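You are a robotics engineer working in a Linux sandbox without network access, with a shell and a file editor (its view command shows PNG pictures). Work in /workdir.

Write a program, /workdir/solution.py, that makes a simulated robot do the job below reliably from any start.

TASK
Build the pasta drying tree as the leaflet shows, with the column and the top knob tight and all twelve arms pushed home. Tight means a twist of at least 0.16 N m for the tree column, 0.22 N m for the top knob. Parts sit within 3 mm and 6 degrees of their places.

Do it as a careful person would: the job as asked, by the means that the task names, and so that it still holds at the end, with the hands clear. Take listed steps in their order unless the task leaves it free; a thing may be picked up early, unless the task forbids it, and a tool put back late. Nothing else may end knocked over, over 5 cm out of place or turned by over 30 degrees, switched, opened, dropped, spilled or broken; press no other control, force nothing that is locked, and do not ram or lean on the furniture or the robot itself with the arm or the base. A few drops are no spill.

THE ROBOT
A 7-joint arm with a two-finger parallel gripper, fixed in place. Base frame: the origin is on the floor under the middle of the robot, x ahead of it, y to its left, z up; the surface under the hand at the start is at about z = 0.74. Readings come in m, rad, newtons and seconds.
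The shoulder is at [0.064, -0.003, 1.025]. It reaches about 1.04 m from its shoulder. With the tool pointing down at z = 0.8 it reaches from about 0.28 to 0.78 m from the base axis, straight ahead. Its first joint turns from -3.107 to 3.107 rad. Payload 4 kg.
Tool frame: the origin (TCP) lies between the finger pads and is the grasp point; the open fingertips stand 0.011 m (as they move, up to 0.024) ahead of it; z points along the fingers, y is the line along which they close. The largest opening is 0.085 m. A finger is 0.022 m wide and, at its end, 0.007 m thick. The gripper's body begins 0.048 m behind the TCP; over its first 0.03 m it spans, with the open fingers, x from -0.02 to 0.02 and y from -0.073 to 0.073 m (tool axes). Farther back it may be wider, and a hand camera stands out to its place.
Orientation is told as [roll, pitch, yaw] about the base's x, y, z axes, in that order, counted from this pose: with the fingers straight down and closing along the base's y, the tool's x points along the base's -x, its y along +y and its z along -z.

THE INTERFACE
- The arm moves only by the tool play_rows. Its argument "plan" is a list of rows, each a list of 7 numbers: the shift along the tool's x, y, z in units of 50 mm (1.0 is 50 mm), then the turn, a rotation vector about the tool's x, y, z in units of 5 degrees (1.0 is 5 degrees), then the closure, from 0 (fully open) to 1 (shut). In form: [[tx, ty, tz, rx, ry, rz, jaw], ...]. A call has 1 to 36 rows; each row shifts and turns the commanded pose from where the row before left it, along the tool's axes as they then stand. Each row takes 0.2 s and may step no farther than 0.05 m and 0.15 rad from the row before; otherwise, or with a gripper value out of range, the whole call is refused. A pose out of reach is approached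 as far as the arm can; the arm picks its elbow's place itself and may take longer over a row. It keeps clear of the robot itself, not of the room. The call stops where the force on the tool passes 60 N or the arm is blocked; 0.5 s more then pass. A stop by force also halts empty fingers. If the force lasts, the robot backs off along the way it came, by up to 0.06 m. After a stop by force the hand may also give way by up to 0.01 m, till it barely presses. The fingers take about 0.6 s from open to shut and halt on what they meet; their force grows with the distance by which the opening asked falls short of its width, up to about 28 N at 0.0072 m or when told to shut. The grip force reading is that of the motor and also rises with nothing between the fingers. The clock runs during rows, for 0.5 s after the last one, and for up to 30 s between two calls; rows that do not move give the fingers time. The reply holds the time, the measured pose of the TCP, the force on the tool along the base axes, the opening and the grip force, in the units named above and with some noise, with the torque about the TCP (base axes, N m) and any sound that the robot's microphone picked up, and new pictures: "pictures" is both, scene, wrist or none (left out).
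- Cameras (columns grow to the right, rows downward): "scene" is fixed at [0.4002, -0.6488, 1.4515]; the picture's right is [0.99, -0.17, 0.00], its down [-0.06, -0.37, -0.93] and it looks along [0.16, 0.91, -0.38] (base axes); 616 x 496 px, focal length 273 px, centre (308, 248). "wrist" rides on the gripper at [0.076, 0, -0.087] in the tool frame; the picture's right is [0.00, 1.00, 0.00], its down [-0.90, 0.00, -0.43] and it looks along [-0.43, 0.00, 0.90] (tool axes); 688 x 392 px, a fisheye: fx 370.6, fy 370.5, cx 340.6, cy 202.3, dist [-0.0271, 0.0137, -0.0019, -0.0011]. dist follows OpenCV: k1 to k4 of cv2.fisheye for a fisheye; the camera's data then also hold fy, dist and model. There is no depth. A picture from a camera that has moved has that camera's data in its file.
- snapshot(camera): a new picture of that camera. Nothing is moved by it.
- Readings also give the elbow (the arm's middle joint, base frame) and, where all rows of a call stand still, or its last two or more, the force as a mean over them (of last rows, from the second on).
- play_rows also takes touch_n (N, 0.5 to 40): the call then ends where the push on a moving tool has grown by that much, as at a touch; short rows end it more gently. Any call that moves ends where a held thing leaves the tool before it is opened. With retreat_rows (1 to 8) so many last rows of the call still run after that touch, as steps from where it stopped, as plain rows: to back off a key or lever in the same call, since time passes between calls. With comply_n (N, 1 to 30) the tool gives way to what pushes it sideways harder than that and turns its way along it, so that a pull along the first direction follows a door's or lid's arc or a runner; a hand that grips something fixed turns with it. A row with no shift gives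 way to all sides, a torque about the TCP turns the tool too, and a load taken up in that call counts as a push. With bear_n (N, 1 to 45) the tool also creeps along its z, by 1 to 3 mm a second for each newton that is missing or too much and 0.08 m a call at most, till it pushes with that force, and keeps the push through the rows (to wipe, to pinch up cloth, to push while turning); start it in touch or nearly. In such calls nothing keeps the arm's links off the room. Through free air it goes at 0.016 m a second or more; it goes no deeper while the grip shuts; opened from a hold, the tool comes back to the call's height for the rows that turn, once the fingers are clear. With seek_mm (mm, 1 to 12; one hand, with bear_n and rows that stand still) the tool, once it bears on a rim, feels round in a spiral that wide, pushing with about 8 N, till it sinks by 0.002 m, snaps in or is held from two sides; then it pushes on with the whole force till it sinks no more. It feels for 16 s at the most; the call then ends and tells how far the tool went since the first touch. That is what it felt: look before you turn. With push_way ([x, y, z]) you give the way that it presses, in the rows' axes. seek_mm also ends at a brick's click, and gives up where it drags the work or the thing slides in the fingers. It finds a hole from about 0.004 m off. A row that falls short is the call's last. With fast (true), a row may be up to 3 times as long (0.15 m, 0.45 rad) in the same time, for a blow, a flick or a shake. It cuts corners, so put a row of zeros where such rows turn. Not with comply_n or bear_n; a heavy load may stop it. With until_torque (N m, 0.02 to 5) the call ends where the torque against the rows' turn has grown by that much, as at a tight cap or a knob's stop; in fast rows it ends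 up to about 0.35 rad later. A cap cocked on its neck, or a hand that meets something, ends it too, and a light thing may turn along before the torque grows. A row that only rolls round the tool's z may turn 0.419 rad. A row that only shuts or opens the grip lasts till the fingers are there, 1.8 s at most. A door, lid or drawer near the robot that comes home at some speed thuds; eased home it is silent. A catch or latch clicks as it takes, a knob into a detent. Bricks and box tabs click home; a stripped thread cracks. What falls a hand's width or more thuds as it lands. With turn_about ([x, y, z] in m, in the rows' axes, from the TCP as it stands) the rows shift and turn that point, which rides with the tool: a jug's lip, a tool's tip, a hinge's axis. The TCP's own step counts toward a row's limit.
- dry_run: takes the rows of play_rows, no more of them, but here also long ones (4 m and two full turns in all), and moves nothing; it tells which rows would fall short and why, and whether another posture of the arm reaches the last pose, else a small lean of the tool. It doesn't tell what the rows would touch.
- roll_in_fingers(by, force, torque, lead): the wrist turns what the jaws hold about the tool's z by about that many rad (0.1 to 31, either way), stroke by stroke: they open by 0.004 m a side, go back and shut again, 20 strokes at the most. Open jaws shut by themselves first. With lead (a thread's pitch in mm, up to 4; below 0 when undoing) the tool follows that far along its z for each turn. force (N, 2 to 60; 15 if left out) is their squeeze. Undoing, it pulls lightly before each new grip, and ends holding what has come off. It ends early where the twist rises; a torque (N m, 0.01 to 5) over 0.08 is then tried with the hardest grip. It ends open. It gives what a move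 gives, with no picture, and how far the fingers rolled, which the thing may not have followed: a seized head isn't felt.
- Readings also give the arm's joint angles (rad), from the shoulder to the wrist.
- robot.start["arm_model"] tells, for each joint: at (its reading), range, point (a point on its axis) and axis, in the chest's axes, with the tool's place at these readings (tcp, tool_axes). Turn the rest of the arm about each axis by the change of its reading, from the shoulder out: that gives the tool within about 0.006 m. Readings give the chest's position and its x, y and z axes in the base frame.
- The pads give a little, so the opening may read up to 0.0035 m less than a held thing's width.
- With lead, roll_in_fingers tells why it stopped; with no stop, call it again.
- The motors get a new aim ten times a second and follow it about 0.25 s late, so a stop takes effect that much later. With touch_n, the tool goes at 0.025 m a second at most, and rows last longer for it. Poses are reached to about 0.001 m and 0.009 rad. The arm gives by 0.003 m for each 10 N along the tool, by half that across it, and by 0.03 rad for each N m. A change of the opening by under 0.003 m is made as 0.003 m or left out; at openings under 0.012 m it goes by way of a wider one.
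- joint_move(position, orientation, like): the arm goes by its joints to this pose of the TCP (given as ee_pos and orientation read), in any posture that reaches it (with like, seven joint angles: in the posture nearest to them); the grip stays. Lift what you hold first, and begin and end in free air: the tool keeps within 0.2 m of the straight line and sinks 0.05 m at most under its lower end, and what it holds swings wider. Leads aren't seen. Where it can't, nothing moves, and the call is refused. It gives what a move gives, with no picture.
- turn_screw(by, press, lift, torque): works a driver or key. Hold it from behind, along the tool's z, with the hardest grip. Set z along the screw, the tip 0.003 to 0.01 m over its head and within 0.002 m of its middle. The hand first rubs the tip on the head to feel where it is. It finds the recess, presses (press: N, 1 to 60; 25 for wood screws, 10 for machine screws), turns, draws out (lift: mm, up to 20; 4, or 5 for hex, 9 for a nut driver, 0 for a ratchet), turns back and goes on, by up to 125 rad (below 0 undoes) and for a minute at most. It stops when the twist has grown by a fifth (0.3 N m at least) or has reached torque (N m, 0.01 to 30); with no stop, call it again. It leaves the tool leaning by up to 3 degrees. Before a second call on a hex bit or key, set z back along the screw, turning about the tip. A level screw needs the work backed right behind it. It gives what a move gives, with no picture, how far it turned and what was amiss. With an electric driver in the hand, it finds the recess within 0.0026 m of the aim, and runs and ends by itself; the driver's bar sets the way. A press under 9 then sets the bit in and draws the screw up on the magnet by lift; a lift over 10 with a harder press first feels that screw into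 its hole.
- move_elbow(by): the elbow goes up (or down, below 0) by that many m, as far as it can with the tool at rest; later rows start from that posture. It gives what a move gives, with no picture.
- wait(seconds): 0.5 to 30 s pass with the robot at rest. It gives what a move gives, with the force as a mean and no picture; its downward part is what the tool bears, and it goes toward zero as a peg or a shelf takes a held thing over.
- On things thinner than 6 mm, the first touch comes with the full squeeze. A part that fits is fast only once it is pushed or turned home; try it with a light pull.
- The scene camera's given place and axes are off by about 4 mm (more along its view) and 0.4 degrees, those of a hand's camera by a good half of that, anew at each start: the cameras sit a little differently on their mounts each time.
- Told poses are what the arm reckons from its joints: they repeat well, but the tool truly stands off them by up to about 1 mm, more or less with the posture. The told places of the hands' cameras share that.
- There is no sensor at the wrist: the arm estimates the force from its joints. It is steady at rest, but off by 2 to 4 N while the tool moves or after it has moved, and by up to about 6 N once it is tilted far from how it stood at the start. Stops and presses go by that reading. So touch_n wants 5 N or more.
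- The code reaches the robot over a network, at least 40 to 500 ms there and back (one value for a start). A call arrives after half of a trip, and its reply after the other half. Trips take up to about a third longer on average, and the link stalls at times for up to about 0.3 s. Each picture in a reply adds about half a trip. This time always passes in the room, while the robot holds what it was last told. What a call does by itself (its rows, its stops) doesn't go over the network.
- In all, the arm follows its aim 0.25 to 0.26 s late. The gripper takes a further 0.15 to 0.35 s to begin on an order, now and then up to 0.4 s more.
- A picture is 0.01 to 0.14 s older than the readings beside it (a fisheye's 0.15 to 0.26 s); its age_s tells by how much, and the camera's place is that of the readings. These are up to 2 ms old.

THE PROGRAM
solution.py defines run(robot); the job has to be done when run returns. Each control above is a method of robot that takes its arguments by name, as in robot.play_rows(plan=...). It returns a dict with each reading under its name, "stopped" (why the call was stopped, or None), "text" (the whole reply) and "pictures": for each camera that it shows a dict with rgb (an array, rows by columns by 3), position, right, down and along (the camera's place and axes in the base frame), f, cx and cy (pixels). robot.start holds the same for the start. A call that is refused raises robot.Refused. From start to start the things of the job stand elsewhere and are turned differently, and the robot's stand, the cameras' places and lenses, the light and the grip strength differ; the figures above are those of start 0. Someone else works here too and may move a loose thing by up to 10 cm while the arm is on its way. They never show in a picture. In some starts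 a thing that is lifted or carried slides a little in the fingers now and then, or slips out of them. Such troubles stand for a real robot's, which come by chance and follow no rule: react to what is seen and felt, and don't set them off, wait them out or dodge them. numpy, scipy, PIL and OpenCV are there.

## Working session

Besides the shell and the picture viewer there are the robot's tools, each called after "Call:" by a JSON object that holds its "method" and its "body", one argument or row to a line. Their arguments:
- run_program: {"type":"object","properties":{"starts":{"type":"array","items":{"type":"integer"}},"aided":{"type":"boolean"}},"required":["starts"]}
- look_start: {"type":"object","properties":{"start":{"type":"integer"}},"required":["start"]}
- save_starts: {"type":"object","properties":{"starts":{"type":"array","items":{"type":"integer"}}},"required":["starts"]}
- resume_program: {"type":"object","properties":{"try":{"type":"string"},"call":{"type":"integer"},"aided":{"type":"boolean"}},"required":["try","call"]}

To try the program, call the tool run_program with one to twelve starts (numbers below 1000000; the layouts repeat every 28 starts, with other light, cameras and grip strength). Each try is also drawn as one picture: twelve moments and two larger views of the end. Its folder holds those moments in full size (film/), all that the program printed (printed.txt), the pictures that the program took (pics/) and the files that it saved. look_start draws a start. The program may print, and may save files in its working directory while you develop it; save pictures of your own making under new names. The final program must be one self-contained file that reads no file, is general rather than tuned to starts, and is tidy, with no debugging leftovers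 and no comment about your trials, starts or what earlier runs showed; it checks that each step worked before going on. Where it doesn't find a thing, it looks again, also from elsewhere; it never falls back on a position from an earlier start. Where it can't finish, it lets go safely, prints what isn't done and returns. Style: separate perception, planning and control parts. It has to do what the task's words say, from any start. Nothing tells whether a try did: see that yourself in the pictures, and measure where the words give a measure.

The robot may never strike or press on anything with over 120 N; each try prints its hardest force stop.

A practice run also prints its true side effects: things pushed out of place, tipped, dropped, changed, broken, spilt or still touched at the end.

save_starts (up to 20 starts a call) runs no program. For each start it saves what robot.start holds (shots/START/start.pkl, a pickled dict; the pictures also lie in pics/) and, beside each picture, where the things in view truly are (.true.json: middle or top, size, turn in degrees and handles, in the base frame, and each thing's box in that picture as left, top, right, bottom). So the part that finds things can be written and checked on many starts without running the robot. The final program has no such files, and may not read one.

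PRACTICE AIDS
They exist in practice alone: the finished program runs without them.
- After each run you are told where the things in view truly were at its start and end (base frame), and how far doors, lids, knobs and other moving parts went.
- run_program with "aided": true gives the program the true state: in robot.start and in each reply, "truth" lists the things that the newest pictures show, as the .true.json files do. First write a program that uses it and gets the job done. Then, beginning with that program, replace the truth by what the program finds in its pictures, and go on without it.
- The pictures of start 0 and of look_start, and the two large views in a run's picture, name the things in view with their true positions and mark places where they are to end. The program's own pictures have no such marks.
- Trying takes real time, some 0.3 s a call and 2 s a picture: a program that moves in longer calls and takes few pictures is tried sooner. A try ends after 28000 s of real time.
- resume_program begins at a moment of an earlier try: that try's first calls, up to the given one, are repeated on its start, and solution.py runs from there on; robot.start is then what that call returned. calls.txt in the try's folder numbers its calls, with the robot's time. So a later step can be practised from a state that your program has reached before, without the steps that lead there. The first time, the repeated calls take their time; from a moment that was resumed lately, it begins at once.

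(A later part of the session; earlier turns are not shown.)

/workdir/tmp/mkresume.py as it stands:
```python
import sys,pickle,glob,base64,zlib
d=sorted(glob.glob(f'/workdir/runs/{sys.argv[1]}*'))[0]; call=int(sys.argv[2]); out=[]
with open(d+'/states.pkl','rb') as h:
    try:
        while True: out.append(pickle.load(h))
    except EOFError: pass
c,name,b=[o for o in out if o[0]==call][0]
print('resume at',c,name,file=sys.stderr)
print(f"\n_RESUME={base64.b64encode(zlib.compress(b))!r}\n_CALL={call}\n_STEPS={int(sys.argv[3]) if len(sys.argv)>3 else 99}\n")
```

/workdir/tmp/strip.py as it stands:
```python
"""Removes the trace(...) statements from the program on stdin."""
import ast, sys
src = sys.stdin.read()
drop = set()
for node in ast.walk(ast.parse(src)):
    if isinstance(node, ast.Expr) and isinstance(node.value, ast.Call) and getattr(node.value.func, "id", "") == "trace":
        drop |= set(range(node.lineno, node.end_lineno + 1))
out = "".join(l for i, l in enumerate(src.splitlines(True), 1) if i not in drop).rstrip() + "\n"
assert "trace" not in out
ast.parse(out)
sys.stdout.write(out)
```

View /workdir/tmp/a.png

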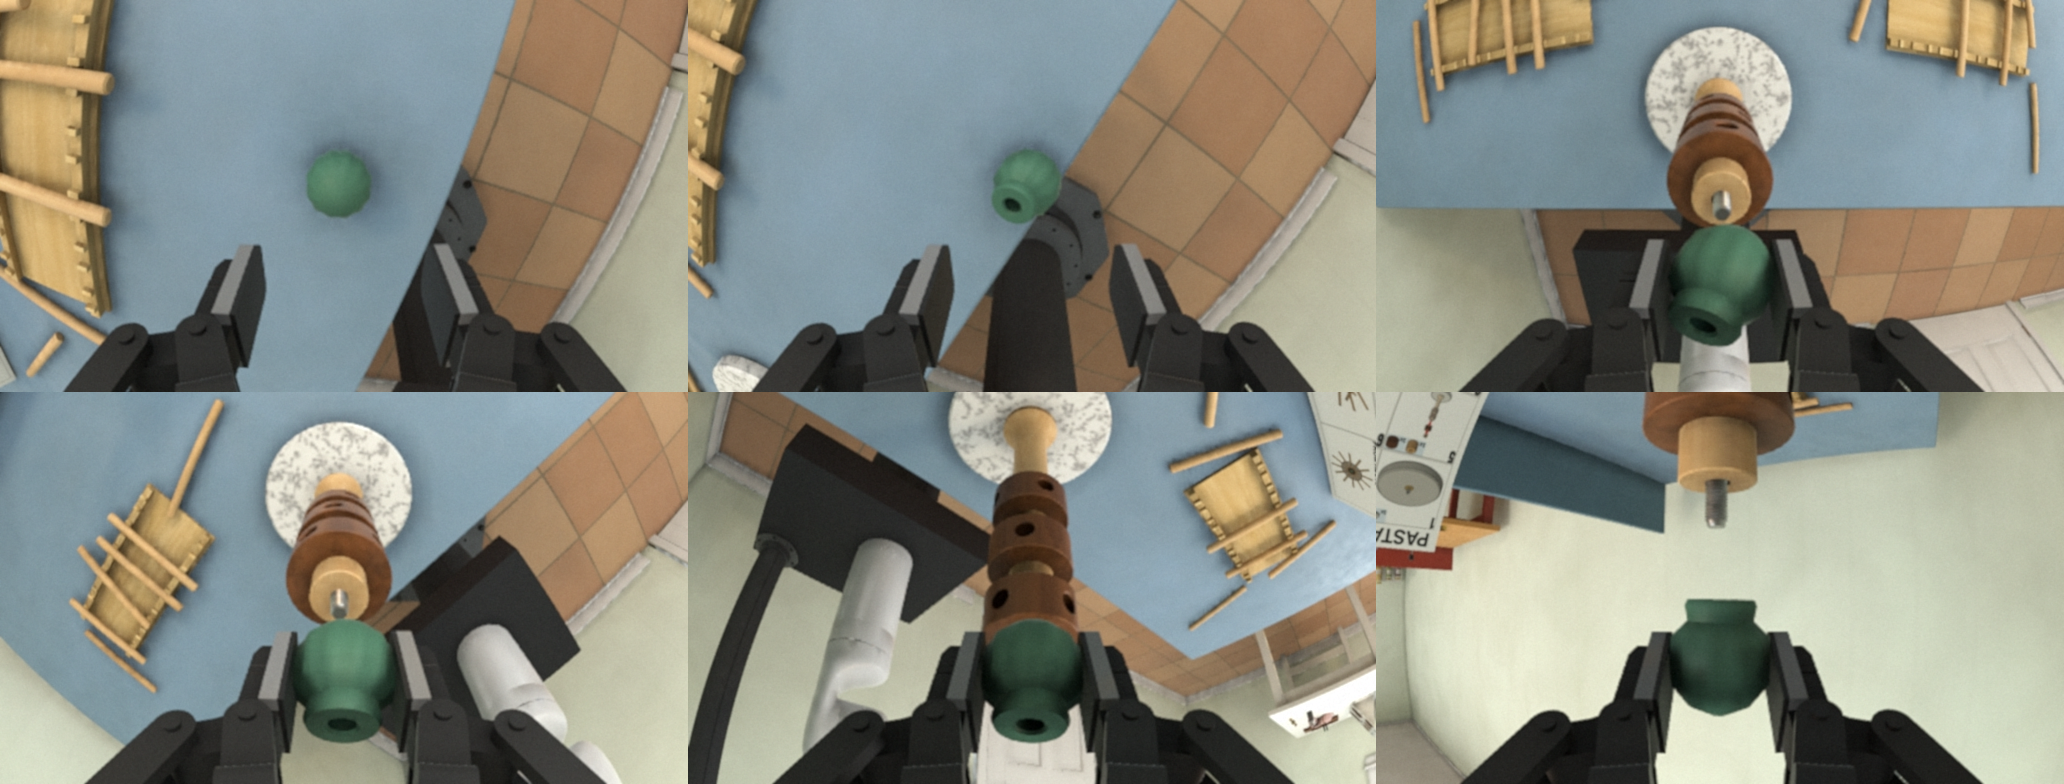

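```bash
cd /workdir; cat src/20_views.py
```

```text
# ======================================================================================
# Perception: pictures and colours
# ======================================================================================

def tints(rgb):
    """Yellowness and redness as logarithms of channel ratios, and the brightness."""
    logs = np.log(rgb + 4.0)
    return logs[..., 1] - logs[..., 2], logs[..., 0] - logs[..., 1], rgb.mean(-1)


class HandCamera:
    """What holds for all pictures of the hand camera: its mounting error and its colour cast."""

    def __init__(self):
        self.mount = upright(np.zeros(3))
        self.table_tint = None

    def learn_tint(self, pictures):
        """Takes the colour of the table, the bluest large thing in view, as the reference."""
        pixels = np.vstack([cv2.blur(p["rgb"], (3, 3))[::3, ::3].reshape(-1, 3) for p in pictures])
        yellow, red, light = tints(pixels[pixels.max(1) < 250].astype(np.float32))
        warmth = np.where(light > 85, yellow + red, np.nan)
        table = warmth < np.nanpercentile(warmth, 12) + 0.09
        self.table_tint = float(np.median(yellow[table])), float(np.median(red[table]))


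class View:
    """A picture of the hand camera, with the maps of its colours."""

    def __init__(self, camera, picture, opening):
        self.camera, self.picture = camera, picture
        self.told = Pose(np.array(picture["position"], float),
                         np.array([picture[name] for name in ("right", "down", "along")], float).T)
        self.focal = picture["f"]
        self.rgb = cv2.GaussianBlur(picture["rgb"].astype(np.float32), (0, 0), 0.6)
        self.maps = self.classify()
        self.maps["usable"] = self.beside_fingers(opening)

    @property
    def pose(self):
        return self.told @ self.camera.mount

    def classify(self):
        yellow, red, light = tints(self.rgb)
        yellow, red = yellow - self.camera.table_tint[0], red - self.camera.table_tint[1]
        warm, green, shade = yellow + red, (yellow - red) / 2, ramp(light, 75, 45)
        pink = cv2.GaussianBlur(red - yellow, (0, 0), 0.6)
        wood = ramp(yellow, 0.2, 0.3) * ramp(red, 0.52, 0.46) * ramp(red, 0.0, 0.08) * ramp(light, 40, 60)
        brown = ramp(red + 0.2 * shade, 0.38, 0.48) * ramp(yellow + 0.1 * shade, 0.18, 0.28) * ramp(light, 190, 160)
        return {
            "table": ramp(warm, 0.17, 0.11) * ramp(green, 0.055, 0.035) * ramp(light, 50, 70),
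            "white": ramp(warm, 0.10, 0.16) * ramp(yellow, 0.30, 0.22) * ramp(light, 120, 160),
            "wood": wood,
            "lit wood": wood * light * np.exp(3 * (pink + 0.25)),
            "pink": pink,
            "brown": brown,
            "timber": np.maximum(wood, brown),
            "green": ramp(red, -0.05, -0.13) * ramp(yellow, 0.08, 0.16),
            "light": light,
            "rgb": self.rgb,
            "look": np.dstack([yellow, red, 0.35 * np.log(light + 20)]),
        }

    def beside_fingers(self, opening):
        """1 for the pixels that the fingers and their links do not hide."""
        mask = np.ones(self.rgb.shape[:2], np.float32)
        tip, inner = fingertip_reach(opening), opening / 2
        axes = about(1, -0.445) @ about(2, np.pi / 2)
        camera = Pose(CAMERA_PLACE, axes) @ self.camera.mount
        pad = (0.012, (-0.0015, 0.009), (0.001, -0.04))
        back = (0.012, (0.0, 0.015), (-0.017, -0.04))
        joint = (0.02, (0.001, 0.017), (-0.037, -0.06))
        link = (0.02, (0.001, 0.033), (-0.047, -0.06))
        knuckle = (0.02, (0.001, 0.05), (-0.057, -0.066))
        for side, (depth, across, along) in itertools.product((-1, 1), (pad, back, joint, link, knuckle)):
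            corners = np.array(list(itertools.product((-depth, 0, depth), across, along))) + (0, inner, tip)
            pixels = self.pixels(camera.local(corners * (1, side, 1)))
            cv2.fillConvexPoly(mask, cv2.convexHull(np.round(pixels).astype(np.int32)), 0.0)
        mask[[0, -1]] = mask[:, [0, -1]] = 0
        return mask

    def without(self, shapes):
        """This view with the pixels that the shapes take up marked as unusable."""
        other, mask = copy.copy(self), self.maps["usable"].copy()
        for points in itertools.chain(*(shape.hulls() for shape in shapes)):
            cv2.fillConvexPoly(mask, cv2.convexHull(np.round(self.project(points)).astype(np.int32)), 0.0)
        other.maps = {**self.maps, "usable": mask}
        return other

    def pixels(self, local):
        """Where points in the camera's axes show in the fisheye picture."""
        p = self.picture
        off = np.maximum(np.hypot(local[..., 0], local[..., 1]), 1e-9)
        angle = np.minimum(np.arctan2(off, local[..., 2]), 1.4)
        scale = angle * np.polyval([*p["dist"][::-1], 1.0], angle ** 2) / off
        return np.stack([p["cx"] + p["f"] * scale * local[..., 0], p["cy"] + p["fy"] * scale * local[..., 1]], -1)

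    def project(self, pts):
        return self.pixels(self.pose.local(pts)).astype(np.float32)

    def read(self, name, pixels):
        """A map's values at a two-dimensional array of pixels; 0 outside the picture."""
        return cv2.remap(self.maps[name], pixels, None, cv2.INTER_LINEAR)

    def shows(self, pts):
        return self.read("usable", self.project(np.reshape(pts, (1, -1, 3))))[0] > 0.99


# ======================================================================================
# Perception: fitting the outlines of parts
# ======================================================================================

def silhouette(kind, eye):
    """Points on the outline of a part seen from eye, and the outward directions; in its frame."""
    profile = np.array([(kind.profile[0][0], 0), *kind.profile, (kind.profile[-1][0], 0)])
    steps = np.diff(profile, axis=0)
    faces = unit(np.c_[steps[:, 0], -steps[:, 1]])
    round_ = heading(np.linspace(0, 2 * np.pi, max(28, int(kind.radius / 0.0007)), endpoint=False))
    points, outward = [], []
    for (height, radius), before, after in zip(profile[1:-1], faces, faces[1:]):
        rim = radius * round_ + height * UP
        one, two = (face[0] * round_ + face[1] * UP for face in (before, after))
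        across = unit(np.cross(np.cross(UP, round_), eye - rim))
        on_edge = dot(one, eye - rim) * dot(two, eye - rim) < 0
        points.append(rim[on_edge])
        outward.append((across * np.sign(dot(across, one + two))[:, None])[on_edge])
    for start, step, (out, up) in zip(profile[1:-2], steps[1:-1], faces[1:-1]):
        count = int(np.hypot(*step) / max(0.002, kind.length / 70))
        height, radius = (start + np.outer((np.arange(count) + 0.5) / max(count, 1), step)).T
        cosine = (radius - up / out * (eye[2] - height)) / max(np.hypot(eye[0], eye[1]), 1e-6)
        real = np.abs(cosine) < 1
        for side in (-1, 1):
            radial = heading(bearing(eye) + side * np.arccos(cosine[real]))
            points.append(radius[real, None] * radial + height[real, None] * UP)
            outward.append(out * radial + up * UP)
    points, outward = np.vstack(points), np.vstack(outward)
    free = ~ray_meets(kind, eye, points + 0.0007 * outward)
    return points[free], outward[free]


def ray_meets(kind, eye, through):
    """Whether the rays from eye through these points meet the part; in its frame."""
    heights, radii = np.array(kind.profile).T
    ray = through - eye
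    nearest = -(ray[:, :2] @ eye[:2]) / np.maximum(dot(ray[:, :2], ray[:, :2]), 1e-12)
    rise = np.where(np.abs(ray[:, 2:]) < 1e-9, 1e-9, ray[:, 2:])
    probes = eye + np.c_[nearest, (heights - eye[2]) / rise][..., None] * ray[:, None]
    within = np.abs(probes[..., 2] - (heights[0] + heights[-1]) / 2) <= np.ptp(heights) / 2 + 1e-6
    return np.any(within & (np.hypot(probes[..., 0], probes[..., 1]) < np.interp(probes[..., 2], heights, radii)), 1)


@dataclass
class Edges:
    """Outline points of a part in one view, and how many pixels further out an edge was found."""
    view: View
    points: np.ndarray
    outward: np.ndarray
    offset: np.ndarray
    strength: np.ndarray

    @property
    def pixel_size(self):
        return np.linalg.norm(self.points - self.view.pose.p, axis=1) / self.view.focal

    @property
    def hits(self):
        """For each point, how well it lies on an edge."""
        return self.strength * ramp(np.abs(self.offset) - 0.0004 / self.pixel_size, 1.6, 0.9)


def find_edges(part, view, window):
    """Looks for the part's edge within window of where its outline should be; None if out of view."""
    eye = view.pose.p
    points, outward = silhouette(part.kind, part.pose.local(eye))
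    points, outward = part.pose.world(points), outward @ part.pose.R.T
    shown = view.shows(points) if len(points) else []
    if np.sum(shown) < 8:
        return None
    points, outward = points[shown], outward[shown]
    size = np.linalg.norm(points - eye, axis=1) / view.focal
    reach = max(2.5, window / np.median(size))
    steps = np.arange(-np.ceil(reach) - 3, np.ceil(reach) + 3.1, 0.5)
    pixels = view.project(points[:, None] + steps[:, None] * (size[:, None] * outward)[:, None])
    look, rgb, own, usable = (view.read(name, pixels) for name in ("look", "rgb", part.kind.colour, "usable"))
    change, slope = (np.linalg.norm(values[:, 7:-3] - values[:, 3:-7], axis=-1) for values in (look, rgb))
    inside, outside = np.maximum(own[:, :-10], own[:, 2:-8]), own[:, 10:]
    change *= 1 - 0.5 * outside
    if part.kind is ARM:    # against a rack an arm may show by nothing but its pinker hue
        pink = view.read("pink", pixels)
        fading = np.clip(1.2 * (pink[:, :-10] - pink[:, 7:-3]), 0, 0.1) * outside * own[:, 7:-3]
        change, slope = np.maximum(change, fading), np.maximum(slope, 600 * fading)
    response = change * inside * (usable[:, :-10] * usable[:, 10:] > 0.99)
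    steps = steps[5:-5]
    best = np.clip(np.argmax(response * np.exp(-0.6 * (steps / reach) ** 2), 1), 1, len(steps) - 2)
    rows, near = np.arange(len(points))[:, None], np.clip(best[:, None] + np.arange(-4, 5), 0, len(steps) - 1)
    peak = slope[rows, near]
    peak = np.maximum(peak - 0.6 * peak.max(1, keepdims=True), 1e-9)
    offset = dot(peak, steps[near]) / peak.sum(1)
    return Edges(view, points, outward, offset, ramp(response[rows[:, 0], best], 0.015, 0.06))


def stretch_support(part, views, bounds, least_points):
    """The share of the outline that lies on edges: in all, and in each well-seen stretch between the bounds."""
    found = [edges for view in views if (edges := find_edges(part, view, 0)) is not None]
    if not found:
        return 0.0, []
    hits = np.concatenate([edges.hits for edges in found])
    stretch = np.digitize(part.pose.local(np.vstack([edges.points for edges in found]))[:, 2], bounds)
    well_seen = [i for i, least in enumerate(least_points) if np.sum(stretch == i) >= least]
    return hits.mean(), [hits[stretch == i].mean() for i in well_seen]


def support(part, views):
    """The share of the outline that lies on edges; an arm also needs some in each of its stretches."""
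    whole, stretches = stretch_support(part, views, (0.002, 0.03, 0.13, 0.158), (6, 16, 16, 16, 6))
    return float(min(whole, 0.25 + min(stretches, default=0.0)) if part.kind is ARM else whole)


def freedom(shifts=(), turns=()):
    """The ways in which a fit may move a thing: columns of (shift, turn), each one deviation long."""
    return np.array([[*s, 0, 0, 0] for s in shifts] + [[0, 0, 0, *t] for t in turns], float).reshape(-1, 6).T


def sliding(deviation):
    return freedom(deviation * np.eye(3)[:2])


def floating(part, shift, tilt):
    return freedom(np.diag(np.broadcast_to(shift, 3)), np.broadcast_to(tilt, 2)[:, None] * part.pose.R.T[:2])


class OutlineFit:
    """Moves parts, and on request the camera's mount, until their outlines lie on edges."""

    MOUNT_FREEDOM = freedom(np.diag((0.002, 0.002, 0.006)), 0.004 * np.eye(3))
    EDGE_NOISE, INDEPENDENT_POINTS = 0.5, 12

    def __init__(self, parts, freedoms, views, calibrate=False):
        self.parts, self.views, self.camera = parts, views, views[0].camera
        self.freedoms = list(freedoms) + [self.MOUNT_FREEDOM if calibrate else freedom()]
        ends = np.cumsum([0] + [f.shape[1] for f in self.freedoms])
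        self.slots = [slice(a, b) for a, b in zip(ends, ends[1:])]
        self.moved = np.zeros(ends[-1] + len(parts))
        self.swell = ends[-1]

    def run(self, window):
        for scale in (1, 0.7, 0.4, 0.2, 0, 0):
            found = [(i, edges) for i, part in enumerate(self.parts) for view in self.views
                     if (edges := find_edges(part, view, scale * window)) is not None]
            if not found:
                break
            self.apply(self.solve(found, scale * window))
        for part in self.parts:
            part.support = support(part, self.views)

    def solve(self, found, window):
        """The robust least-squares step, in deviations, towards the edges."""
        rows, offsets, weights, spreads = [], [], [], []
        for i, edges in found:
            eye, count = edges.view.pose, len(edges.points)
            slope = edges.outward / edges.pixel_size[:, None]
            by_part = np.c_[slope, np.cross(edges.points - self.parts[i].middle, slope)]
            by_camera = -np.c_[slope @ eye.R, np.cross(edges.points - eye.p, slope) @ eye.R]
            row = np.zeros((count, len(self.moved)))
            row[:, self.slots[i]] = by_part @ self.freedoms[i]
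            row[:, self.slots[-1]] = by_camera @ self.freedoms[-1]
            row[:, self.swell + i] = self.EDGE_NOISE
            rows.append(row)
            offsets.append(edges.offset - self.EDGE_NOISE * self.moved[self.swell + i])
            weights.append(edges.strength * min(1, self.INDEPENDENT_POINTS / count) / self.EDGE_NOISE ** 2)
            spreads.append(np.maximum(0.8, 0.4 * window / edges.pixel_size))
        rows, offsets, weights, spreads = map(np.concatenate, (rows, offsets, weights, spreads))
        step = np.zeros(len(self.moved))
        for slack in (3, 2, 1, 1, 1):
            weighted = rows.T * (weights / (1 + ((offsets - rows @ step) / (slack * spreads)) ** 2) ** 2)
            step = np.linalg.solve(weighted @ rows + np.eye(len(step)), weighted @ offsets - self.moved)
        return step

    def apply(self, step):
        self.moved += step
        twists = [f @ step[slot] for f, slot in zip(self.freedoms, self.slots)]
        for part, twist in zip(self.parts, twists):
            part.pose = part.pose.turned(part.middle, twist[3:]).shifted(twist[:3])
        self.camera.mount = self.camera.mount @ Pose(twists[-1][:3], turn_matrix(twists[-1][3:]))


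def fitted(part, ways, views, window):
    """A copy of the part, fitted to the views."""
    part = replace(part)
    OutlineFit([part], [ways], views).run(window)
    return part


def anywhere(deviation):
    return freedom(np.diag((deviation, deviation, 0.5 * deviation)))


def sighted(part, views, least, trust=0.9):
    """The level shift of an upright part that the views show, or None if none shows it near its place.

    A view from the side is only believed across its line of sight.
    """
    weights, pulls = [], []
    for view in views:
        found = fitted(part, anywhere(0.003), [view], 0.006)
        shift, sight = found.pose.p - part.pose.p, unit(part.middle - view.pose.p)
        trace("   sighted", part.kind.name, found.support, np.array([shift @ unit(np.cross(UP, sight)), shift @ sight, shift[2]]) * 1e3)
        if found.support >= least and np.linalg.norm(shift) < 0.008:
            across = unit(np.cross(UP, sight))
            onward = np.cross(across, UP)
            weights.append(np.outer(across, across) + sight[2] ** 8 * np.outer(onward, onward))
            pulls.append(weights[-1] @ (shift - sight * shift[2] / min(sight[2], -0.5)))
    return np.linalg.solve(sum(weights) + (1 / trust - 1) * np.eye(3), sum(pulls)) if weights else None


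def hinged(part, hinge, shifts, turns):
    """The freedom of a part to shift, and to turn about a point."""
    turns = np.array(turns)
    return np.c_[freedom(shifts), np.c_[np.cross(turns, part.middle - hinge), turns].T]


def best_fit(guesses, ways, views, window, good):
    """The fit of the first guess, unless that is not good and the fit of another one is clearly better."""
    best = None
    for guess in guesses:
        found = fitted(guess, ways(guess), views, window)
        if best is None or found.support > best.support + 0.1:
            best = found
        if best.support >= good:
            break
    return best


def lengthwise_shift(arm, views, reach=0.08, step=0.002):
    """How far to slide an arm along itself onto the stretch that has its colour and its side edges."""
    marks = np.arange(-reach, ARM.length + reach, step)
    bar = Part(replace(ARM, profile=((marks[0], ARM.radius), (marks[-1], ARM.radius))), arm.pose)
    core, evidence = arm.pose.world(np.outer(marks, UP)), np.zeros(len(marks))
    for view in views:
        evidence -= 2 * view.shows(core) * (1 - view.read("wood", view.project(core[None]))[0])
        if edges := find_edges(bar, view, 0):
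            np.add.at(evidence, np.argmin(np.abs(arm.pose.local(edges.points)[:, 2:] - marks), 1), edges.hits - 0.3)
    totals = np.convolve(evidence, np.ones(round(ARM.length / step)), "valid")
    shifts = marks[:len(totals)]
    return shifts[np.argmax(totals - 60 * np.abs(shifts))]


def fitted_lengthwise(part, ways, views):
    """A fitted copy of the part; an arm whose sides fit but not its ends is tried further along as well."""
    first = fitted(part, ways(part), views, 0.006)
    if part.kind is ARM and 0.24 < first.support < 0.7 and abs(shift := lengthwise_shift(first, views)) > 0.004:
        second = fitted(replace(first, pose=first.pose.advanced(shift)), ways(first), views, 0.005)
        return second if second.support > first.support - 0.15 else first
    return first


def fitted_in_hand(part, tool, view, slides=(0.0,), tips=(0.0,)):
    """The best fit of a held part: it may sit aside with the pads, and have slid or tipped between them."""
    side, across, forward = tool.R.T
    pads, axis = tool.advanced(PAD_CENTRE).p, part.pose.axis
    if part.kind is ARM:
        normal = np.cross(across, axis)
        shifts, turns = [0.001 * across, 0.002 * axis, 0.0015 * normal], [0.02 * across, 0.005 * normal]
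    else:
        shifts, turns = [0.001 * across, 0.002 * side, 0.002 * forward], [0.01 * across]
    guesses = [replace(part, pose=part.pose.turned(pads, tip * across).shifted(slide * axis))
               for slide, tip in itertools.product(slides, tips)]
    return best_fit(guesses, lambda guess: hinged(guess, pads, shifts, turns), [view], 0.005, 0.4)


def seen_in_hand(part, tool, view):
    """A held part as the view shows it, however it has slipped; small changes in its distance are not believed."""
    if part.kind is ARM:
        return fitted_in_hand(part, tool, view, (0.0, lengthwise_shift(part, [view])), (0.0, -0.1, 0.1, -0.25, 0.25))
    slides = -np.arange(0, 0.036 if part.kind is COLUMN else 0.015, 0.007)
    found = fitted_in_hand(part, tool, view, slides, (0.0,) if part.kind is COLUMN else (0.0, -0.12, 0.12))
    sight = unit(part.pose.advanced(0.012).p - view.pose.p)
    found.pose = found.pose.shifted(-sight * np.clip((found.pose.p - part.pose.p) @ sight, -0.002, 0.002))
    return found


def sitting_in_hand(arm, tool, view, woodwork):
    """The held arm as the view shows it, or None if its colour or its edges are not about where they should be.

    Edges in front of other woodwork are left out.
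    """
    plain = view.without(woodwork)
    found = fitted_in_hand(arm, tool, plain)
    core = found.pose.world(np.outer(np.arange(0.004, ARM.length - 0.003, 0.001), UP))
    lit = view.shows(core) & (np.linalg.norm(core - tool.advanced(PAD_CENTRE).p, axis=1) > 0.03)
    gaps = np.sum(lit & (view.read("wood", view.project(core[None]))[0] < 0.5))
    _, stretches = stretch_support(found, [plain], (0.002, 0.158), (6, 16, 6))
    trace("   sitting", gaps, np.array(stretches) * 100, arm.pose.local(found.pose.p) * 1e3)
    sits = gaps <= 4 and min(stretches, default=1.0) > 0.35 and np.linalg.norm(found.pose.p - arm.pose.p) < 0.007
    return found if sits else None


def seen_in_hole(hole, views):
    """The arm that hangs in a hole, given by the pose of a level arm that is fully in; it may stand out."""
    way, mouth = hole.axis, hole.advanced(HUB.radius - HOLE_BOTTOM).p
    side = np.cross(UP, way)
    guesses = [hanging(hole.advanced(out), swing) for out in (0, 0.006, 0.012) for swing in (0, -0.05, 0.05)]
    shifts, turns = [0.003 * way, 0.001 * side, 0.0007 * UP], [0.03 * UP, 0.012 * side]
    return best_fit(guesses, lambda guess: hinged(guess, mouth, shifts, turns), views, 0.005, 0.6)


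def laid_down(arm, views):
    """The arm laid level on one of the usual rests, if that fits the views about as well as its own pose."""
    rests = TABLE_Z + np.array([ARM.radius, ARM.radius + RACK_FLOOR, RACK_HEIGHT])
    ends = np.maximum([arm.pose.p[2], arm.reversed().p[2]], rests[0])
    rest = rests[np.argmin(np.abs(rests - ends.mean()))]
    if np.abs(ends - rest).max() < 0.004:
        pose = holding(ARM.length / 2 * UP, at_height(arm.middle, rest), axes_along(at_height(arm.pose.axis, 0)))
        level = fitted(Part(ARM, pose), freedom(0.003 * np.eye(3)[:2], [0.03 * UP]), views, 0.003)
        if level.support > arm.support - 0.15:
            return level
    one, other = at_height(arm.pose.p, ends[0]), at_height(arm.reversed().p, ends[1])
    return replace(arm, pose=Pose(one, axes_along(other - one)))


def likeliest_rest(part, views, ground):
    """The part as it is, upright on this point of the ground, or lying there: whichever fits the views best."""
    def ways(guess):
        return anywhere(0.003) if guess.plumb else floating(guess, (0.005, 0.005, 0.003), 0.12)

    guesses = [part, Part(part.kind, upright(ground), part.support)]
    guesses += [lying(part.kind, ground, yaw) for yaw in np.arange(16) * np.pi / 8]
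    fits = [fitted(guess, ways(guess), views, 0.006) for guess in guesses]
    best = np.argmax([fit.support + 0.12 * guess.plumb + 0.02 * (guess is part) for guess, fit in zip(guesses, fits)])
    trace("   rests", best, np.array([fit.support for fit in fits]) * 100)
    return guesses[best] if guesses[best].plumb else fits[best]


def seen_lying(part, views):
    """A lying part as the views show it."""
    found = fitted_lengthwise(part, lambda guess: floating(guess, (0.005, 0.005, 0.003), 0.04), views)
    return laid_down(found, views) if part.kind is ARM else found


def hole_contrast(hub, view, angles, rise=0.0, width=0.3):
    """How much darker it is just inside than just outside the rims of holes at these angles round a hub.

    Also returns how well the view shows each of these places.
    """
    around, rings = np.linspace(0, 2 * np.pi, 24, endpoint=False), []
    for radius in HOLE_RADIUS * np.array([1 - width, 1 + width]):
        side = HUB.radius * heading(angles[:, None] + np.arcsin(radius * np.cos(around) / HUB.radius))
        pixels = view.project(hub.pose.world(side + (HUB.length / 2 + rise + radius * np.sin(around))[:, None] * UP))
        rings.append((np.log(view.read("light", pixels) + 6), view.read("usable", pixels) > 0.99))
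    shown = rings[0][1] & rings[1][1]
    contrast = (np.clip(rings[1][0] - rings[0][0], -0.6, 0.6) * shown).sum(1) / (shown.sum(1) + 1e-9)
    facing = dot(heading(angles), unit(hub.pose.local(view.pose.p) - HUB.radius * heading(angles)))
    return contrast, ramp(facing, 0.15, 0.8) * ramp(shown.mean(1), 0.6, 1.0)


def summit(score):
    """Weights that pick out the top of a score."""
    return np.maximum(score - 0.8 * score.max(), 1e-12)


def hole_yaw(hub, views):
    """The turn about the hub's axis that brings its x onto a side hole, and the holes' contrast."""
    angles = np.radians(np.arange(0, 360, 0.5))
    total, weight = np.zeros(len(angles)), np.zeros(len(angles))
    for view in views:
        seen_there = fitted(hub, anywhere(0.0015), [view], 0.003)
        contrast, seen = hole_contrast(seen_there, view, angles, width=0.15)
        total, weight = total + seen * contrast, weight + seen
    contrast = total.reshape(4, -1).sum(0) / (weight.reshape(4, -1).sum(0) + 0.2)
    return float(np.angle(summit(contrast) @ np.exp(4j * angles[:len(contrast)])) / 4), float(contrast.max())


def hole_offset(hub, way, view):
    """By what turn round the hub and what rise the hole that faces this way is off its place, or None."""
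    turns, rises = np.radians(np.arange(-12, 12.1, 0.5)), np.arange(-0.004, 0.0041, 0.0004)
    angles = bearing(way @ hub.pose.R) + turns
    contrast, seen = np.array([hole_contrast(hub, view, angles, rise, 0.12) for rise in rises]).transpose(1, 0, 2)
    best = np.unravel_index(np.argmax(contrast * (seen > 0)), contrast.shape)
    trace("   hole", contrast[best], seen[best], np.degrees(turns[best[1]]), rises[best[0]] * 1e3)
    if contrast[best] < 0.2 or seen[best] < 0.4:
        return None
    weights = summit(contrast * (seen > 0))
    return np.average(turns, weights=weights.sum(0)), np.average(rises, weights=weights.sum(1))
```

```bash
cd /workdir; cat src/30_finding.py
```

```text
# ======================================================================================
# Perception: finding things on the table
# ======================================================================================

class TopView:
    """The colour maps of several views, laid on level grids over an upright box."""

    def __init__(self, views, area, cell):
        self.views, self.area, self.cell = views, area, cell
        xs, ys = (np.arange(-half, half, cell) for half in area.half[:2])
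        self.places = area.pose.world(np.stack([*np.meshgrid(xs, ys), np.zeros((len(ys), len(xs)))], -1))
        self.lookups = {}

    def lookup(self, z):
        """For each view: its pixel for each cell, whether it shows it, and from how far aside."""
        if z not in self.lookups:
            pts = np.dstack([self.places[..., :2], np.full(self.places.shape[:2], z)])
            self.lookups[z] = []
            for view in self.views:
                pixels, eye = view.project(pts), view.pose.p
                shown = view.read("usable", pixels) > 0.99
                self.lookups[z].append((pixels, shown, (level_distance(pts, eye) / (eye[2] - z)).astype(np.float32)))
        return self.lookups[z]

    def layer(self, name, z, spread=0.3):
        """A map at height z; a small spread prefers the views that look straight down."""
        total, weight = 0.0, 1e-9
        for view, (pixels, shown, aside) in zip(self.views, self.lookup(z)):
            share = shown * (aside < 1.8) / (1 + (aside / spread) ** 4)
            total, weight = total + share * view.read(name, pixels), weight + share
        return (total / weight).astype(np.float32)

    def cells(self, length):
        return max(1, int(round(length / self.cell)))

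    def ring_mean(self, layer, inner, outer):
        steps = np.arange(-self.cells(outer), self.cells(outer) + 1) * self.cell
        radius = np.hypot(*np.meshgrid(steps, steps))
        kernel = ((radius >= inner) & (radius <= outer)).astype(np.float32)
        return cv2.filter2D(layer, -1, kernel / kernel.sum())

    def box_mean(self, layer, length, width, along=0.0, across=0.0):
        """Means over boxes whose length runs along the rows, so far off each cell."""
        mean = cv2.blur(layer, (self.cells(length) | 1, self.cells(width) | 1))
        return np.roll(mean, (-round(across / self.cell), -round(along / self.cell)), (0, 1))

    def best_turn(self, layer, measure, turns):
        """For each cell the best score of measure over the turns, and the bearing of that turn."""
        size = layer.shape[::-1]
        best, best_turn = np.full(layer.shape, -9, np.float32), np.zeros(layer.shape)
        for turn in turns:
            canvas = np.abs(about(2, turn)[:2, :2]) @ size + self.cells(0.06)
            warp = cv2.getRotationMatrix2D((size[0] / 2, size[1] / 2), np.degrees(turn), 1)
            warp[:, 2] += (canvas - size) / 2
            score = measure(cv2.warpAffine(layer, warp, tuple(canvas.astype(int))))
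            score = cv2.warpAffine(score, warp, size, flags=cv2.INTER_LINEAR | cv2.WARP_INVERSE_MAP)
            best_turn[score > best] = turn
            best = np.maximum(best, score)
        return best, best_turn + bearing(self.area.pose.R[:, 0])

    def rectangles(self, layer, length, width, step):
        """For each cell how well a rectangle round it is filled and its rim is empty, and its bearing."""
        def filled(turned):
            sides = sum(self.box_mean(turned, length, 0.015, across=s * (width / 2 + 0.008)) for s in (-1, 1))
            ends = sum(self.box_mean(turned, 0.015, width, along=s * (length / 2 + 0.008)) for s in (-1, 1))
            return self.box_mean(turned, length, width) - 0.08 * (sides + ends)

        return self.best_turn(layer, filled, np.radians(np.arange(0, 180, step)))

    def peaks(self, score, least, apart):
        """Cells of the local maxima, best first."""
        top = (score >= least) & (score == ndimage.maximum_filter(score, self.cells(2 * apart) | 1))
        chosen = []
        for cell in sorted(zip(*np.nonzero(top)), key=lambda c: -score[c]):
            if all(level_distance(self.places[cell], self.places[other]) > apart for other in chosen):
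                chosen.append(cell)
        return chosen


def table_points(views, shoulder):
    """The places round the robot at which the views show bare table."""
    top = TopView(views, Box(upright(at_height(shoulder, TABLE_Z)), np.array([1.2, 1.2, 0])), 0.006)
    bare = ndimage.binary_opening(top.layer("table", TABLE_Z) > 0.5, iterations=2)
    return top.places[bare]


def find_table(views, shoulder):
    """The table top as a flat box whose x points away from the robot."""
    pts = table_points(views, shoulder) - at_height(shoulder, TABLE_Z)
    if len(pts) < 3000:
        raise Trouble("the table was not found")
    bins = np.arange(-1.5, 1.5, 0.006)

    def counts(angle):
        return ndimage.gaussian_filter1d(np.histogram(pts @ heading(angle), bins)[0].astype(float), 1)

    angles = bearing(pts.mean(0)) + np.radians(np.arange(-45, 45, 0.5))
    yaw = max(angles, key=lambda angle: np.diff(counts(angle)).max())
    spans = [bins[:-1][c > 0.25 * c.max()][[0, -1]] + (0, 0.006) for c in (counts(yaw), counts(yaw + np.pi / 2))]
    frame = upright(at_height(shoulder, TABLE_Z), yaw)
    return Box(upright(frame.world([*np.mean(spans, 1), 0]), yaw), np.array([*np.ptp(spans, axis=1) / 2, 0]))


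def find_leaflet(views, table):
    """The leaning board as a thin box whose x points away from its printed face, or None."""
    top = TopView(views, table, 0.004)

    def bottom_edge(white):
        behind = top.box_mean(white, 0.02, LEAFLET_WIDTH - 0.02, along=0.012)
        before = top.box_mean(white, 0.012, LEAFLET_WIDTH - 0.02, along=-0.008)
        beside = sum(top.box_mean(white, 0.012, 0.03, 0.008, side * (LEAFLET_WIDTH / 2 + 0.02)) for side in (-1, 1))
        return behind - before - 0.1 * beside

    score, yaw = top.best_turn(top.layer("white", TABLE_Z + 0.003), bottom_edge, np.radians(np.arange(-60, 61, 1.5)))
    for cell in top.peaks(score, 0.4, 0.2):
        foot = Pose(top.places[cell], about(2, yaw[cell]) @ about(1, LEAFLET_LEAN))
        half = np.array([0.004, LEAFLET_WIDTH / 2 + 0.01, LEAFLET_HEIGHT / 2 + 0.005])
        return Box(foot @ upright((0.002, 0, LEAFLET_HEIGHT / 2)), half)
    return None


def find_racks(views, table):
    """The footprints of the racks as flat boxes whose x runs along the rails."""
    top = TopView(views, table, 0.003)
    score, yaw = top.rectangles(top.layer("wood", TABLE_Z + 0.012), RACK_LENGTH, RACK_WIDTH, 1.5)
    return [Box(upright(top.places[cell], yaw[cell]), np.array([RACK_LENGTH / 2, RACK_WIDTH / 2, 0]))
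            for cell in top.peaks(score, 0.65, 0.14)]


class Finder:
    """Finds the parts that stand or lie on the table in some views."""

    def __init__(self, views, scene):
        self.views, self.scene = [view.without(scene.screens()) for view in views], scene
        self.top = TopView(self.views, Box(scene.table.pose, scene.table.half + 0.04), 0.002)
        self.on_table = scene.table.covers(self.top.places)
        self.off_racks = np.ones_like(self.on_table)
        for rack in scene.racks:
            self.off_racks &= ~rack.covers(self.top.places, 0.005)

    def near_views(self, part):
        """The few views that show the most of a part from nearest by."""
        shares = [(view.shows(part.core()).mean(), view) for view in self.views]
        shares.sort(key=lambda pair: np.linalg.norm(pair[1].pose.p - part.middle) / (0.5 + pair[0]))
        return [view for share, view in shares if share > 0.3][:3]

    def confirmed(self, guesses, ways, least):
        """The guesses that fit edges."""
        parts = [fitted_lengthwise(guess, ways, views) for guess in guesses if (views := self.near_views(guess))]
        return self.distinct([part for part in parts if part.support >= least])

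    @staticmethod
    def distinct(parts):
        """The parts, best first, without those that lie over or under a better one."""
        kept = []
        for part in sorted(parts, key=lambda p: -p.support):
            gaps = [np.sort(k.distance(part.core() * (1, 1, 0) + k.middle[2] * UP))[2] for k in kept]
            if min(gaps, default=1) > 0.001:
                kept.append(part)
        return kept

    def standing(self, kind, least=0.6):
        top = self.top
        if kind is COLUMN:
            wood = np.mean([top.layer("wood", TABLE_Z + z, 1.5) for z in (0.01, 0.06, 0.11)], 0)
            score = top.ring_mean(wood, 0, 0.012) * self.off_racks - 0.3 * top.ring_mean(wood, 0.035, 0.05)
        else:
            layer = top.layer(kind.colour, TABLE_Z + 0.7 * kind.profile[-1][0])
            around = top.ring_mean(layer, kind.radius + 0.005, kind.radius + 0.011)
            score = top.ring_mean(layer, 0.006, 0.9 * kind.radius) - around
        cells = top.peaks(score * self.on_table, 0.45, kind.radius)[:8]
        guesses = [Part(kind, upright(at_height(top.places[cell], TABLE_Z))) for cell in cells]
        return self.confirmed(guesses, lambda _: sliding(0.006), least)

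    def strays(self, kind):
        """Parts that have fallen: they may lie on their side, lean on something, or stand on a rack or the base."""
        top, width = self.top, 2 * np.median([radius for _, radius in kind.profile])
        score, yaw = top.rectangles(top.layer(kind.colour, TABLE_Z + width / 2), kind.profile[-1][0], width, 6)
        cells = top.peaks(score * self.on_table * (self.off_racks | (kind.colour != "wood")), 0.45, width)[:5]
        raised, tipped = [], []
        for cell in cells:
            ground = self.scene.ground(top.places[cell])
            raised += [Part(kind, upright(ground))]
            tipped += [lying(kind, ground, yaw[cell] + k * np.pi / 4) for k in range(4 if kind.reversible else 8)]
        tipped = self.confirmed(raised + tipped, lambda part: floating(part, (0.006, 0.006, 0.003), 0.12), 0.55)
        return (self.confirmed(raised, lambda _: sliding(0.006), 0.6)
                + [replace(part, support=part.support - (0.2 if part.standing else 0.07)) for part in tipped])

    def all_of(self, kind, wanted):
        if kind is ARM:
            return self.arms()
        parts = self.standing(kind)
        sure = sum(part.support > (0.8 if kind.colour == "wood" else 0.95) for part in parts)
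        return parts if sure >= wanted else self.distinct(parts + self.strays(kind))

    def arms(self):
        top, guesses = self.top, []

        def bar(lit):
            centre = top.box_mean(lit, 0.006, 0.006)
            flanks = np.maximum(np.roll(lit, top.cells(0.008), 0), np.roll(lit, -top.cells(0.008), 0))
            ridge = ramp((centre - top.box_mean(flanks, 0.006, 0.002)) / (centre + 30), 0.0, 0.14).astype(np.float32)
            beyond = sum(top.box_mean(ridge, 0.01, 0.002, along=s * (ARM.length / 2 + 0.008)) for s in (-1, 1))
            return top.box_mean(ridge, ARM.length - 0.004, 0.002) - 0.08 * beyond

        for height, where in ((ARM.radius, self.on_table), (RACK_HEIGHT, ~self.off_racks)):
            score, yaw = top.best_turn(top.layer("lit wood", TABLE_Z + height), bar, np.radians(np.arange(0, 180, 3)))
            for cell in top.peaks(score * where, 0.45, 0.009)[:40]:
                guesses += self.resting(top.places[cell], yaw[cell])
        arms = self.confirmed([arm for arm in guesses if not self.scene.is_rail(arm)],
                              lambda arm: floating(arm, (0.006, 0.006, 0.003), 0.04), 0.4)
        arms = [laid_down(arm, views) for arm in arms if arm.middle[2] > TABLE_Z and (views := self.near_views(arm))]
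        return [arm for arm in arms if not self.scene.is_rail(arm) and self.scene.table.covers(arm.middle, -0.012)]

    def resting(self, middle, yaw):
        """Guesses of how an arm seen at this place rests: on the table, on a rack, or across its edge."""
        ends = middle + np.outer((-1, 1), ARM.length / 2 * heading(yaw))
        spots = np.linspace(*ends, 9)
        raised = np.any([rack.covers(spots, 0.008) for rack in self.scene.racks] + [self.scene.on_base(spots)], 0)
        low, plate, high = ARM.radius, ARM.radius + RACK_FLOOR, RACK_HEIGHT
        heights = [(low, low)]
        if any(rack.covers(middle) and np.abs(rack.pose.local(ends)[:, 1]).max() < RAIL_OFFSET - low
               for rack in self.scene.racks):
            heights = [(plate, plate)]
        elif raised[:4].any() and raised[5:].any():
            heights = [(high, high), (plate, plate), (plate, high + 0.006), (high + 0.006, plate)]
        elif raised.any():
            heights += [(low, h)[::1 if raised[5:].any() else -1] for h in (plate, high + 0.004, high + 0.016)]
        pairs = [ends * (1, 1, 0) + np.outer(TABLE_Z + np.array(pair), UP) for pair in heights]
        return [Part(ARM, Pose(one, axes_along(other - one))) for one, other in pairs]


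@dataclass
class Scene:
    """All that is known about the room: the fixed things, the tree so far and the loose parts."""
    shoulder: np.ndarray
    table: Box = None
    leaflet: Box = None
    racks: list = field(default_factory=list)
    base: Part = None
    mounted: list = field(default_factory=list)     # support stays 0 until a part has been seen on the tree
    loose: list = field(default_factory=list)
    misses: list = field(default_factory=list)      # where a part was seen but could not be picked up

    def trust(self, part):
        return part.support - 0.25 * sum(np.linalg.norm(miss - part.middle) < 0.012 for miss in self.misses)

    def of_kind(self, kind):
        return [part for part in self.loose if part.kind is kind]

    def built(self, *kinds):
        return [part for part in self.mounted if part.kind in kinds]

    def arms_of(self, hub):
        return [arm for arm in self.built(ARM) if abs(arm.pose.p[2] - hub.middle[2]) < HUB.length / 2]

    def free_holes(self, hub):
        arms = self.arms_of(hub)
        return [hole for hole in hole_poses(hub.pose) if all(arm.pose.axis @ hole.axis < 0.7 for arm in arms)]

    def protrusion(self, arm):
        """How much further out a mounted arm ends than one that is home."""
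        return level_distance(arm.reversed().p, self.base.pose.p) - HOLE_BOTTOM - ARM.length

    def standing_out(self, allowed):
        """The mounted arms that stand out by more than is allowed, the worst first."""
        return sorted((arm for arm in self.built(ARM) if self.protrusion(arm) > allowed), key=self.protrusion)[::-1]

    def is_rail(self, arm):
        """Whether what was taken for an arm is the rail of a rack."""
        for rack in self.racks:
            ends = rack.pose.local([arm.pose.p, arm.reversed().p])
            along, across, _ = np.abs(ends.mean(0))
            if abs(across - RAIL_OFFSET) < 0.009 and np.ptp(ends[:, 1]) < 0.025 and along < RACK_LENGTH / 2 + 0.02:
                return True
        return False

    def on_base(self, pts):
        return level_distance(pts, self.base.pose.p) < BASE.radius if self.base else np.zeros(len(pts), bool)

    def ground(self, point):
        """The point under this one on which a part would rest."""
        on_rack = any(rack.covers(point) for rack in self.racks)
        return at_height(point, TABLE_Z + (BASE_HEIGHT if self.on_base(point[None])[0] else RACK_FLOOR * on_rack))

    def on_axis(self, z):
        return at_height(self.base.pose.p, z)

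    def move_tree(self, shift=(0.0, 0.0), turn=0.0):
        centre = self.base.pose.p
        for part in [self.base] + self.mounted:
            part.pose = part.pose.turned(centre, turn * UP).shifted(at_height(shift, 0))

    def screens(self):
        """The tall things, which hide the table behind them; but not the leaflet's foot, where a part may lie."""
        board = [replace(self.leaflet, pose=self.leaflet.pose.advanced(0.025))] if self.leaflet else []
        return self.mounted + self.of_kind(COLUMN) + board

    def woodwork(self):
        """The things that have the colour of an arm."""
        racks = [Box(rack.pose, rack.half + RACK_HEIGHT * UP) for rack in self.racks]
        return racks + [part for part in self.mounted + self.loose if part.kind.colour == ARM.colour]

    def near_edge(self):
        """The drop at the table's edge on the robot's side, as an obstacle for parts."""
        return Wall(self.table.pose.world(-self.table.half * (1, 0, 0)), self.table.pose.R[:, 0])

    def grounds(self):
        """What parts lie on; fingers may come very near to it."""
        floors = [Box(rack.pose, rack.half + RACK_FLOOR * UP) for rack in self.racks]
        return [Wall(TABLE_Z * UP, UP)] + floors

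    def fixtures(self):
        """The robot's body, the leaflet, and the walls that may stand past the table's ends and far edge."""
        pose, half = self.table.pose, self.table.half
        walls = [Wall(pose.world(half * way), -pose.R @ way) for way in np.array([(1, 0, 0), (0, 1, 0), (0, -1, 0)])]
        robot = Box(upright(at_height(self.shoulder, TABLE_Z)), np.array([0.05, 0.05, 0.34]))
        return walls + [robot] + ([self.leaflet] if self.leaflet else [])

    def uprights(self, *without):
        """All obstacles but the grounds and the parts named."""
        rails = [Box(rack.pose @ upright((0, side * RAIL_OFFSET, 0)), np.array([RACK_LENGTH / 2, 0.007, RACK_HEIGHT]))
                 for rack in self.racks for side in (-1, 1)]
        parts = [part for part in [self.base] + self.mounted + self.loose if part and part not in without]
        return self.fixtures() + rails + parts

    def obstacles(self, *without):
        return self.grounds() + self.uprights(*without)
```

```bash
cd /workdir; ls; ls src exp tmp | head -150; wc -l src/*.py; cat build.sh
```

```text
build.sh
exp
pics
runs
shots
solution.py
src
start0
tmp
exp:
calib.py
common.py
e1.py
e10.py
e11.py
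e12.py
e13.py
e14.py
e15.py
e16.py
e17.py
e18.py
e19.py
e2.py
e20.py
e3.py
e4.py
e5.py
e6.py
e7.py
e8.py
e9.py
survey.py
trace.py
x_corner.py
x_drop.py
x_mast.py
x_mast2.py
x_mast3.py
x_tight.py
x_tight2.py
x_tight3.py
x_tight4.py

src:
00_head.py
10_geometry.py
20_views.py
30_finding.py
40_planning.py
50_grasps.py
60_control.py
70_looking.py
80_hands.py
90_job.py

tmp:
a.png
armsets.pkl
b.png
data.py
dbg.py
e1.py
e2.py
e3.py
e4.py
ed.py
explib.py
geo.py
held.pkl
lib.py
lint.py
m.png
mk_held.py
mkresume.py
mont.py
mosaic.py
o.png
o0.txt
o1.txt
postures.npy
rundbg.py
scene0.pkl
scene1.pkl
scene10.pkl
scene11.pkl
scene12.pkl
scene13.pkl
scene2.pkl
scene3.pkl
scene4.pkl
scene5.pkl
scene6.pkl
scene7.pkl
scene8.pkl
scene9.pkl
src_041
src_047
src_048
src_049
src_051
src_053
src_057
src_059
strip.py
t_7.py
t_a.py
t_arms.py
t_aside.py
t_b.py
t_c.py
t_c1.py
t_c2.py
t_c3.py
t_cal.py
t_cal2.py
t_cal3.py
t_col.py
t_conf.py
t_corner.py
t_d.py
t_d1.py
t_e.py
t_f.py
t_feas.py
t_feas2.py
t_g.py
t_h.py
t_h0.py
t_h1.py
t_h2.py
t_h3.py
t_hand.py
t_held.py
t_held2.py
t_holes.py
t_holes2.py
t_i.py
t_ins.py
t_j.py
t_k1.py
t_k2.py
t_k3.py
t_lag.py
t_leaf.py
t_m3.py
t_m4.py
t_m5.py
t_mast.py
t_mast2.py
t_prof.py
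t_s2.py
t_s3.py
t_s4.py
t_s5.py
t_s6.py
t_scene.py
t_shove.py
t_stuck.py
    96 src/00_head.py
   254 src/10_geometry.py
   485 src/20_views.py
   330 src/30_finding.py
   237 src/40_planning.py
   437 src/50_grasps.py
   169 src/60_control.py
   287 src/70_looking.py
   406 src/80_hands.py
   166 src/90_job.py
  2867 total
#!/bin/bash
# usage: build.sh [debug|final|resume RUN CALL [STEPS] [exp.py]|experiment.py]
cd /workdir
case "$1" in
 final) cat src/[0-9]*.py | python3 tmp/strip.py > solution.py;;
 debug|"") cat src/[0-9]*.py exp/trace.py > solution.py;;
 resume) (cat src/[0-9]*.py $5; python3 tmp/mkresume.py $2 $3 $4; cat exp/trace.py) > solution.py;;
 *) cat src/[0-9]*.py "$@" exp/trace.py > solution.py;;
esac
python3 -c "import ast;ast.parse(open('/workdir/solution.py').read())"
(cat src/[0-9]*.py; echo; echo "def trace(*a): print(*[np.round(v,4) if isinstance(v,(float,np.ndarray)) else v for v in a])") > tmp/lib.py
```

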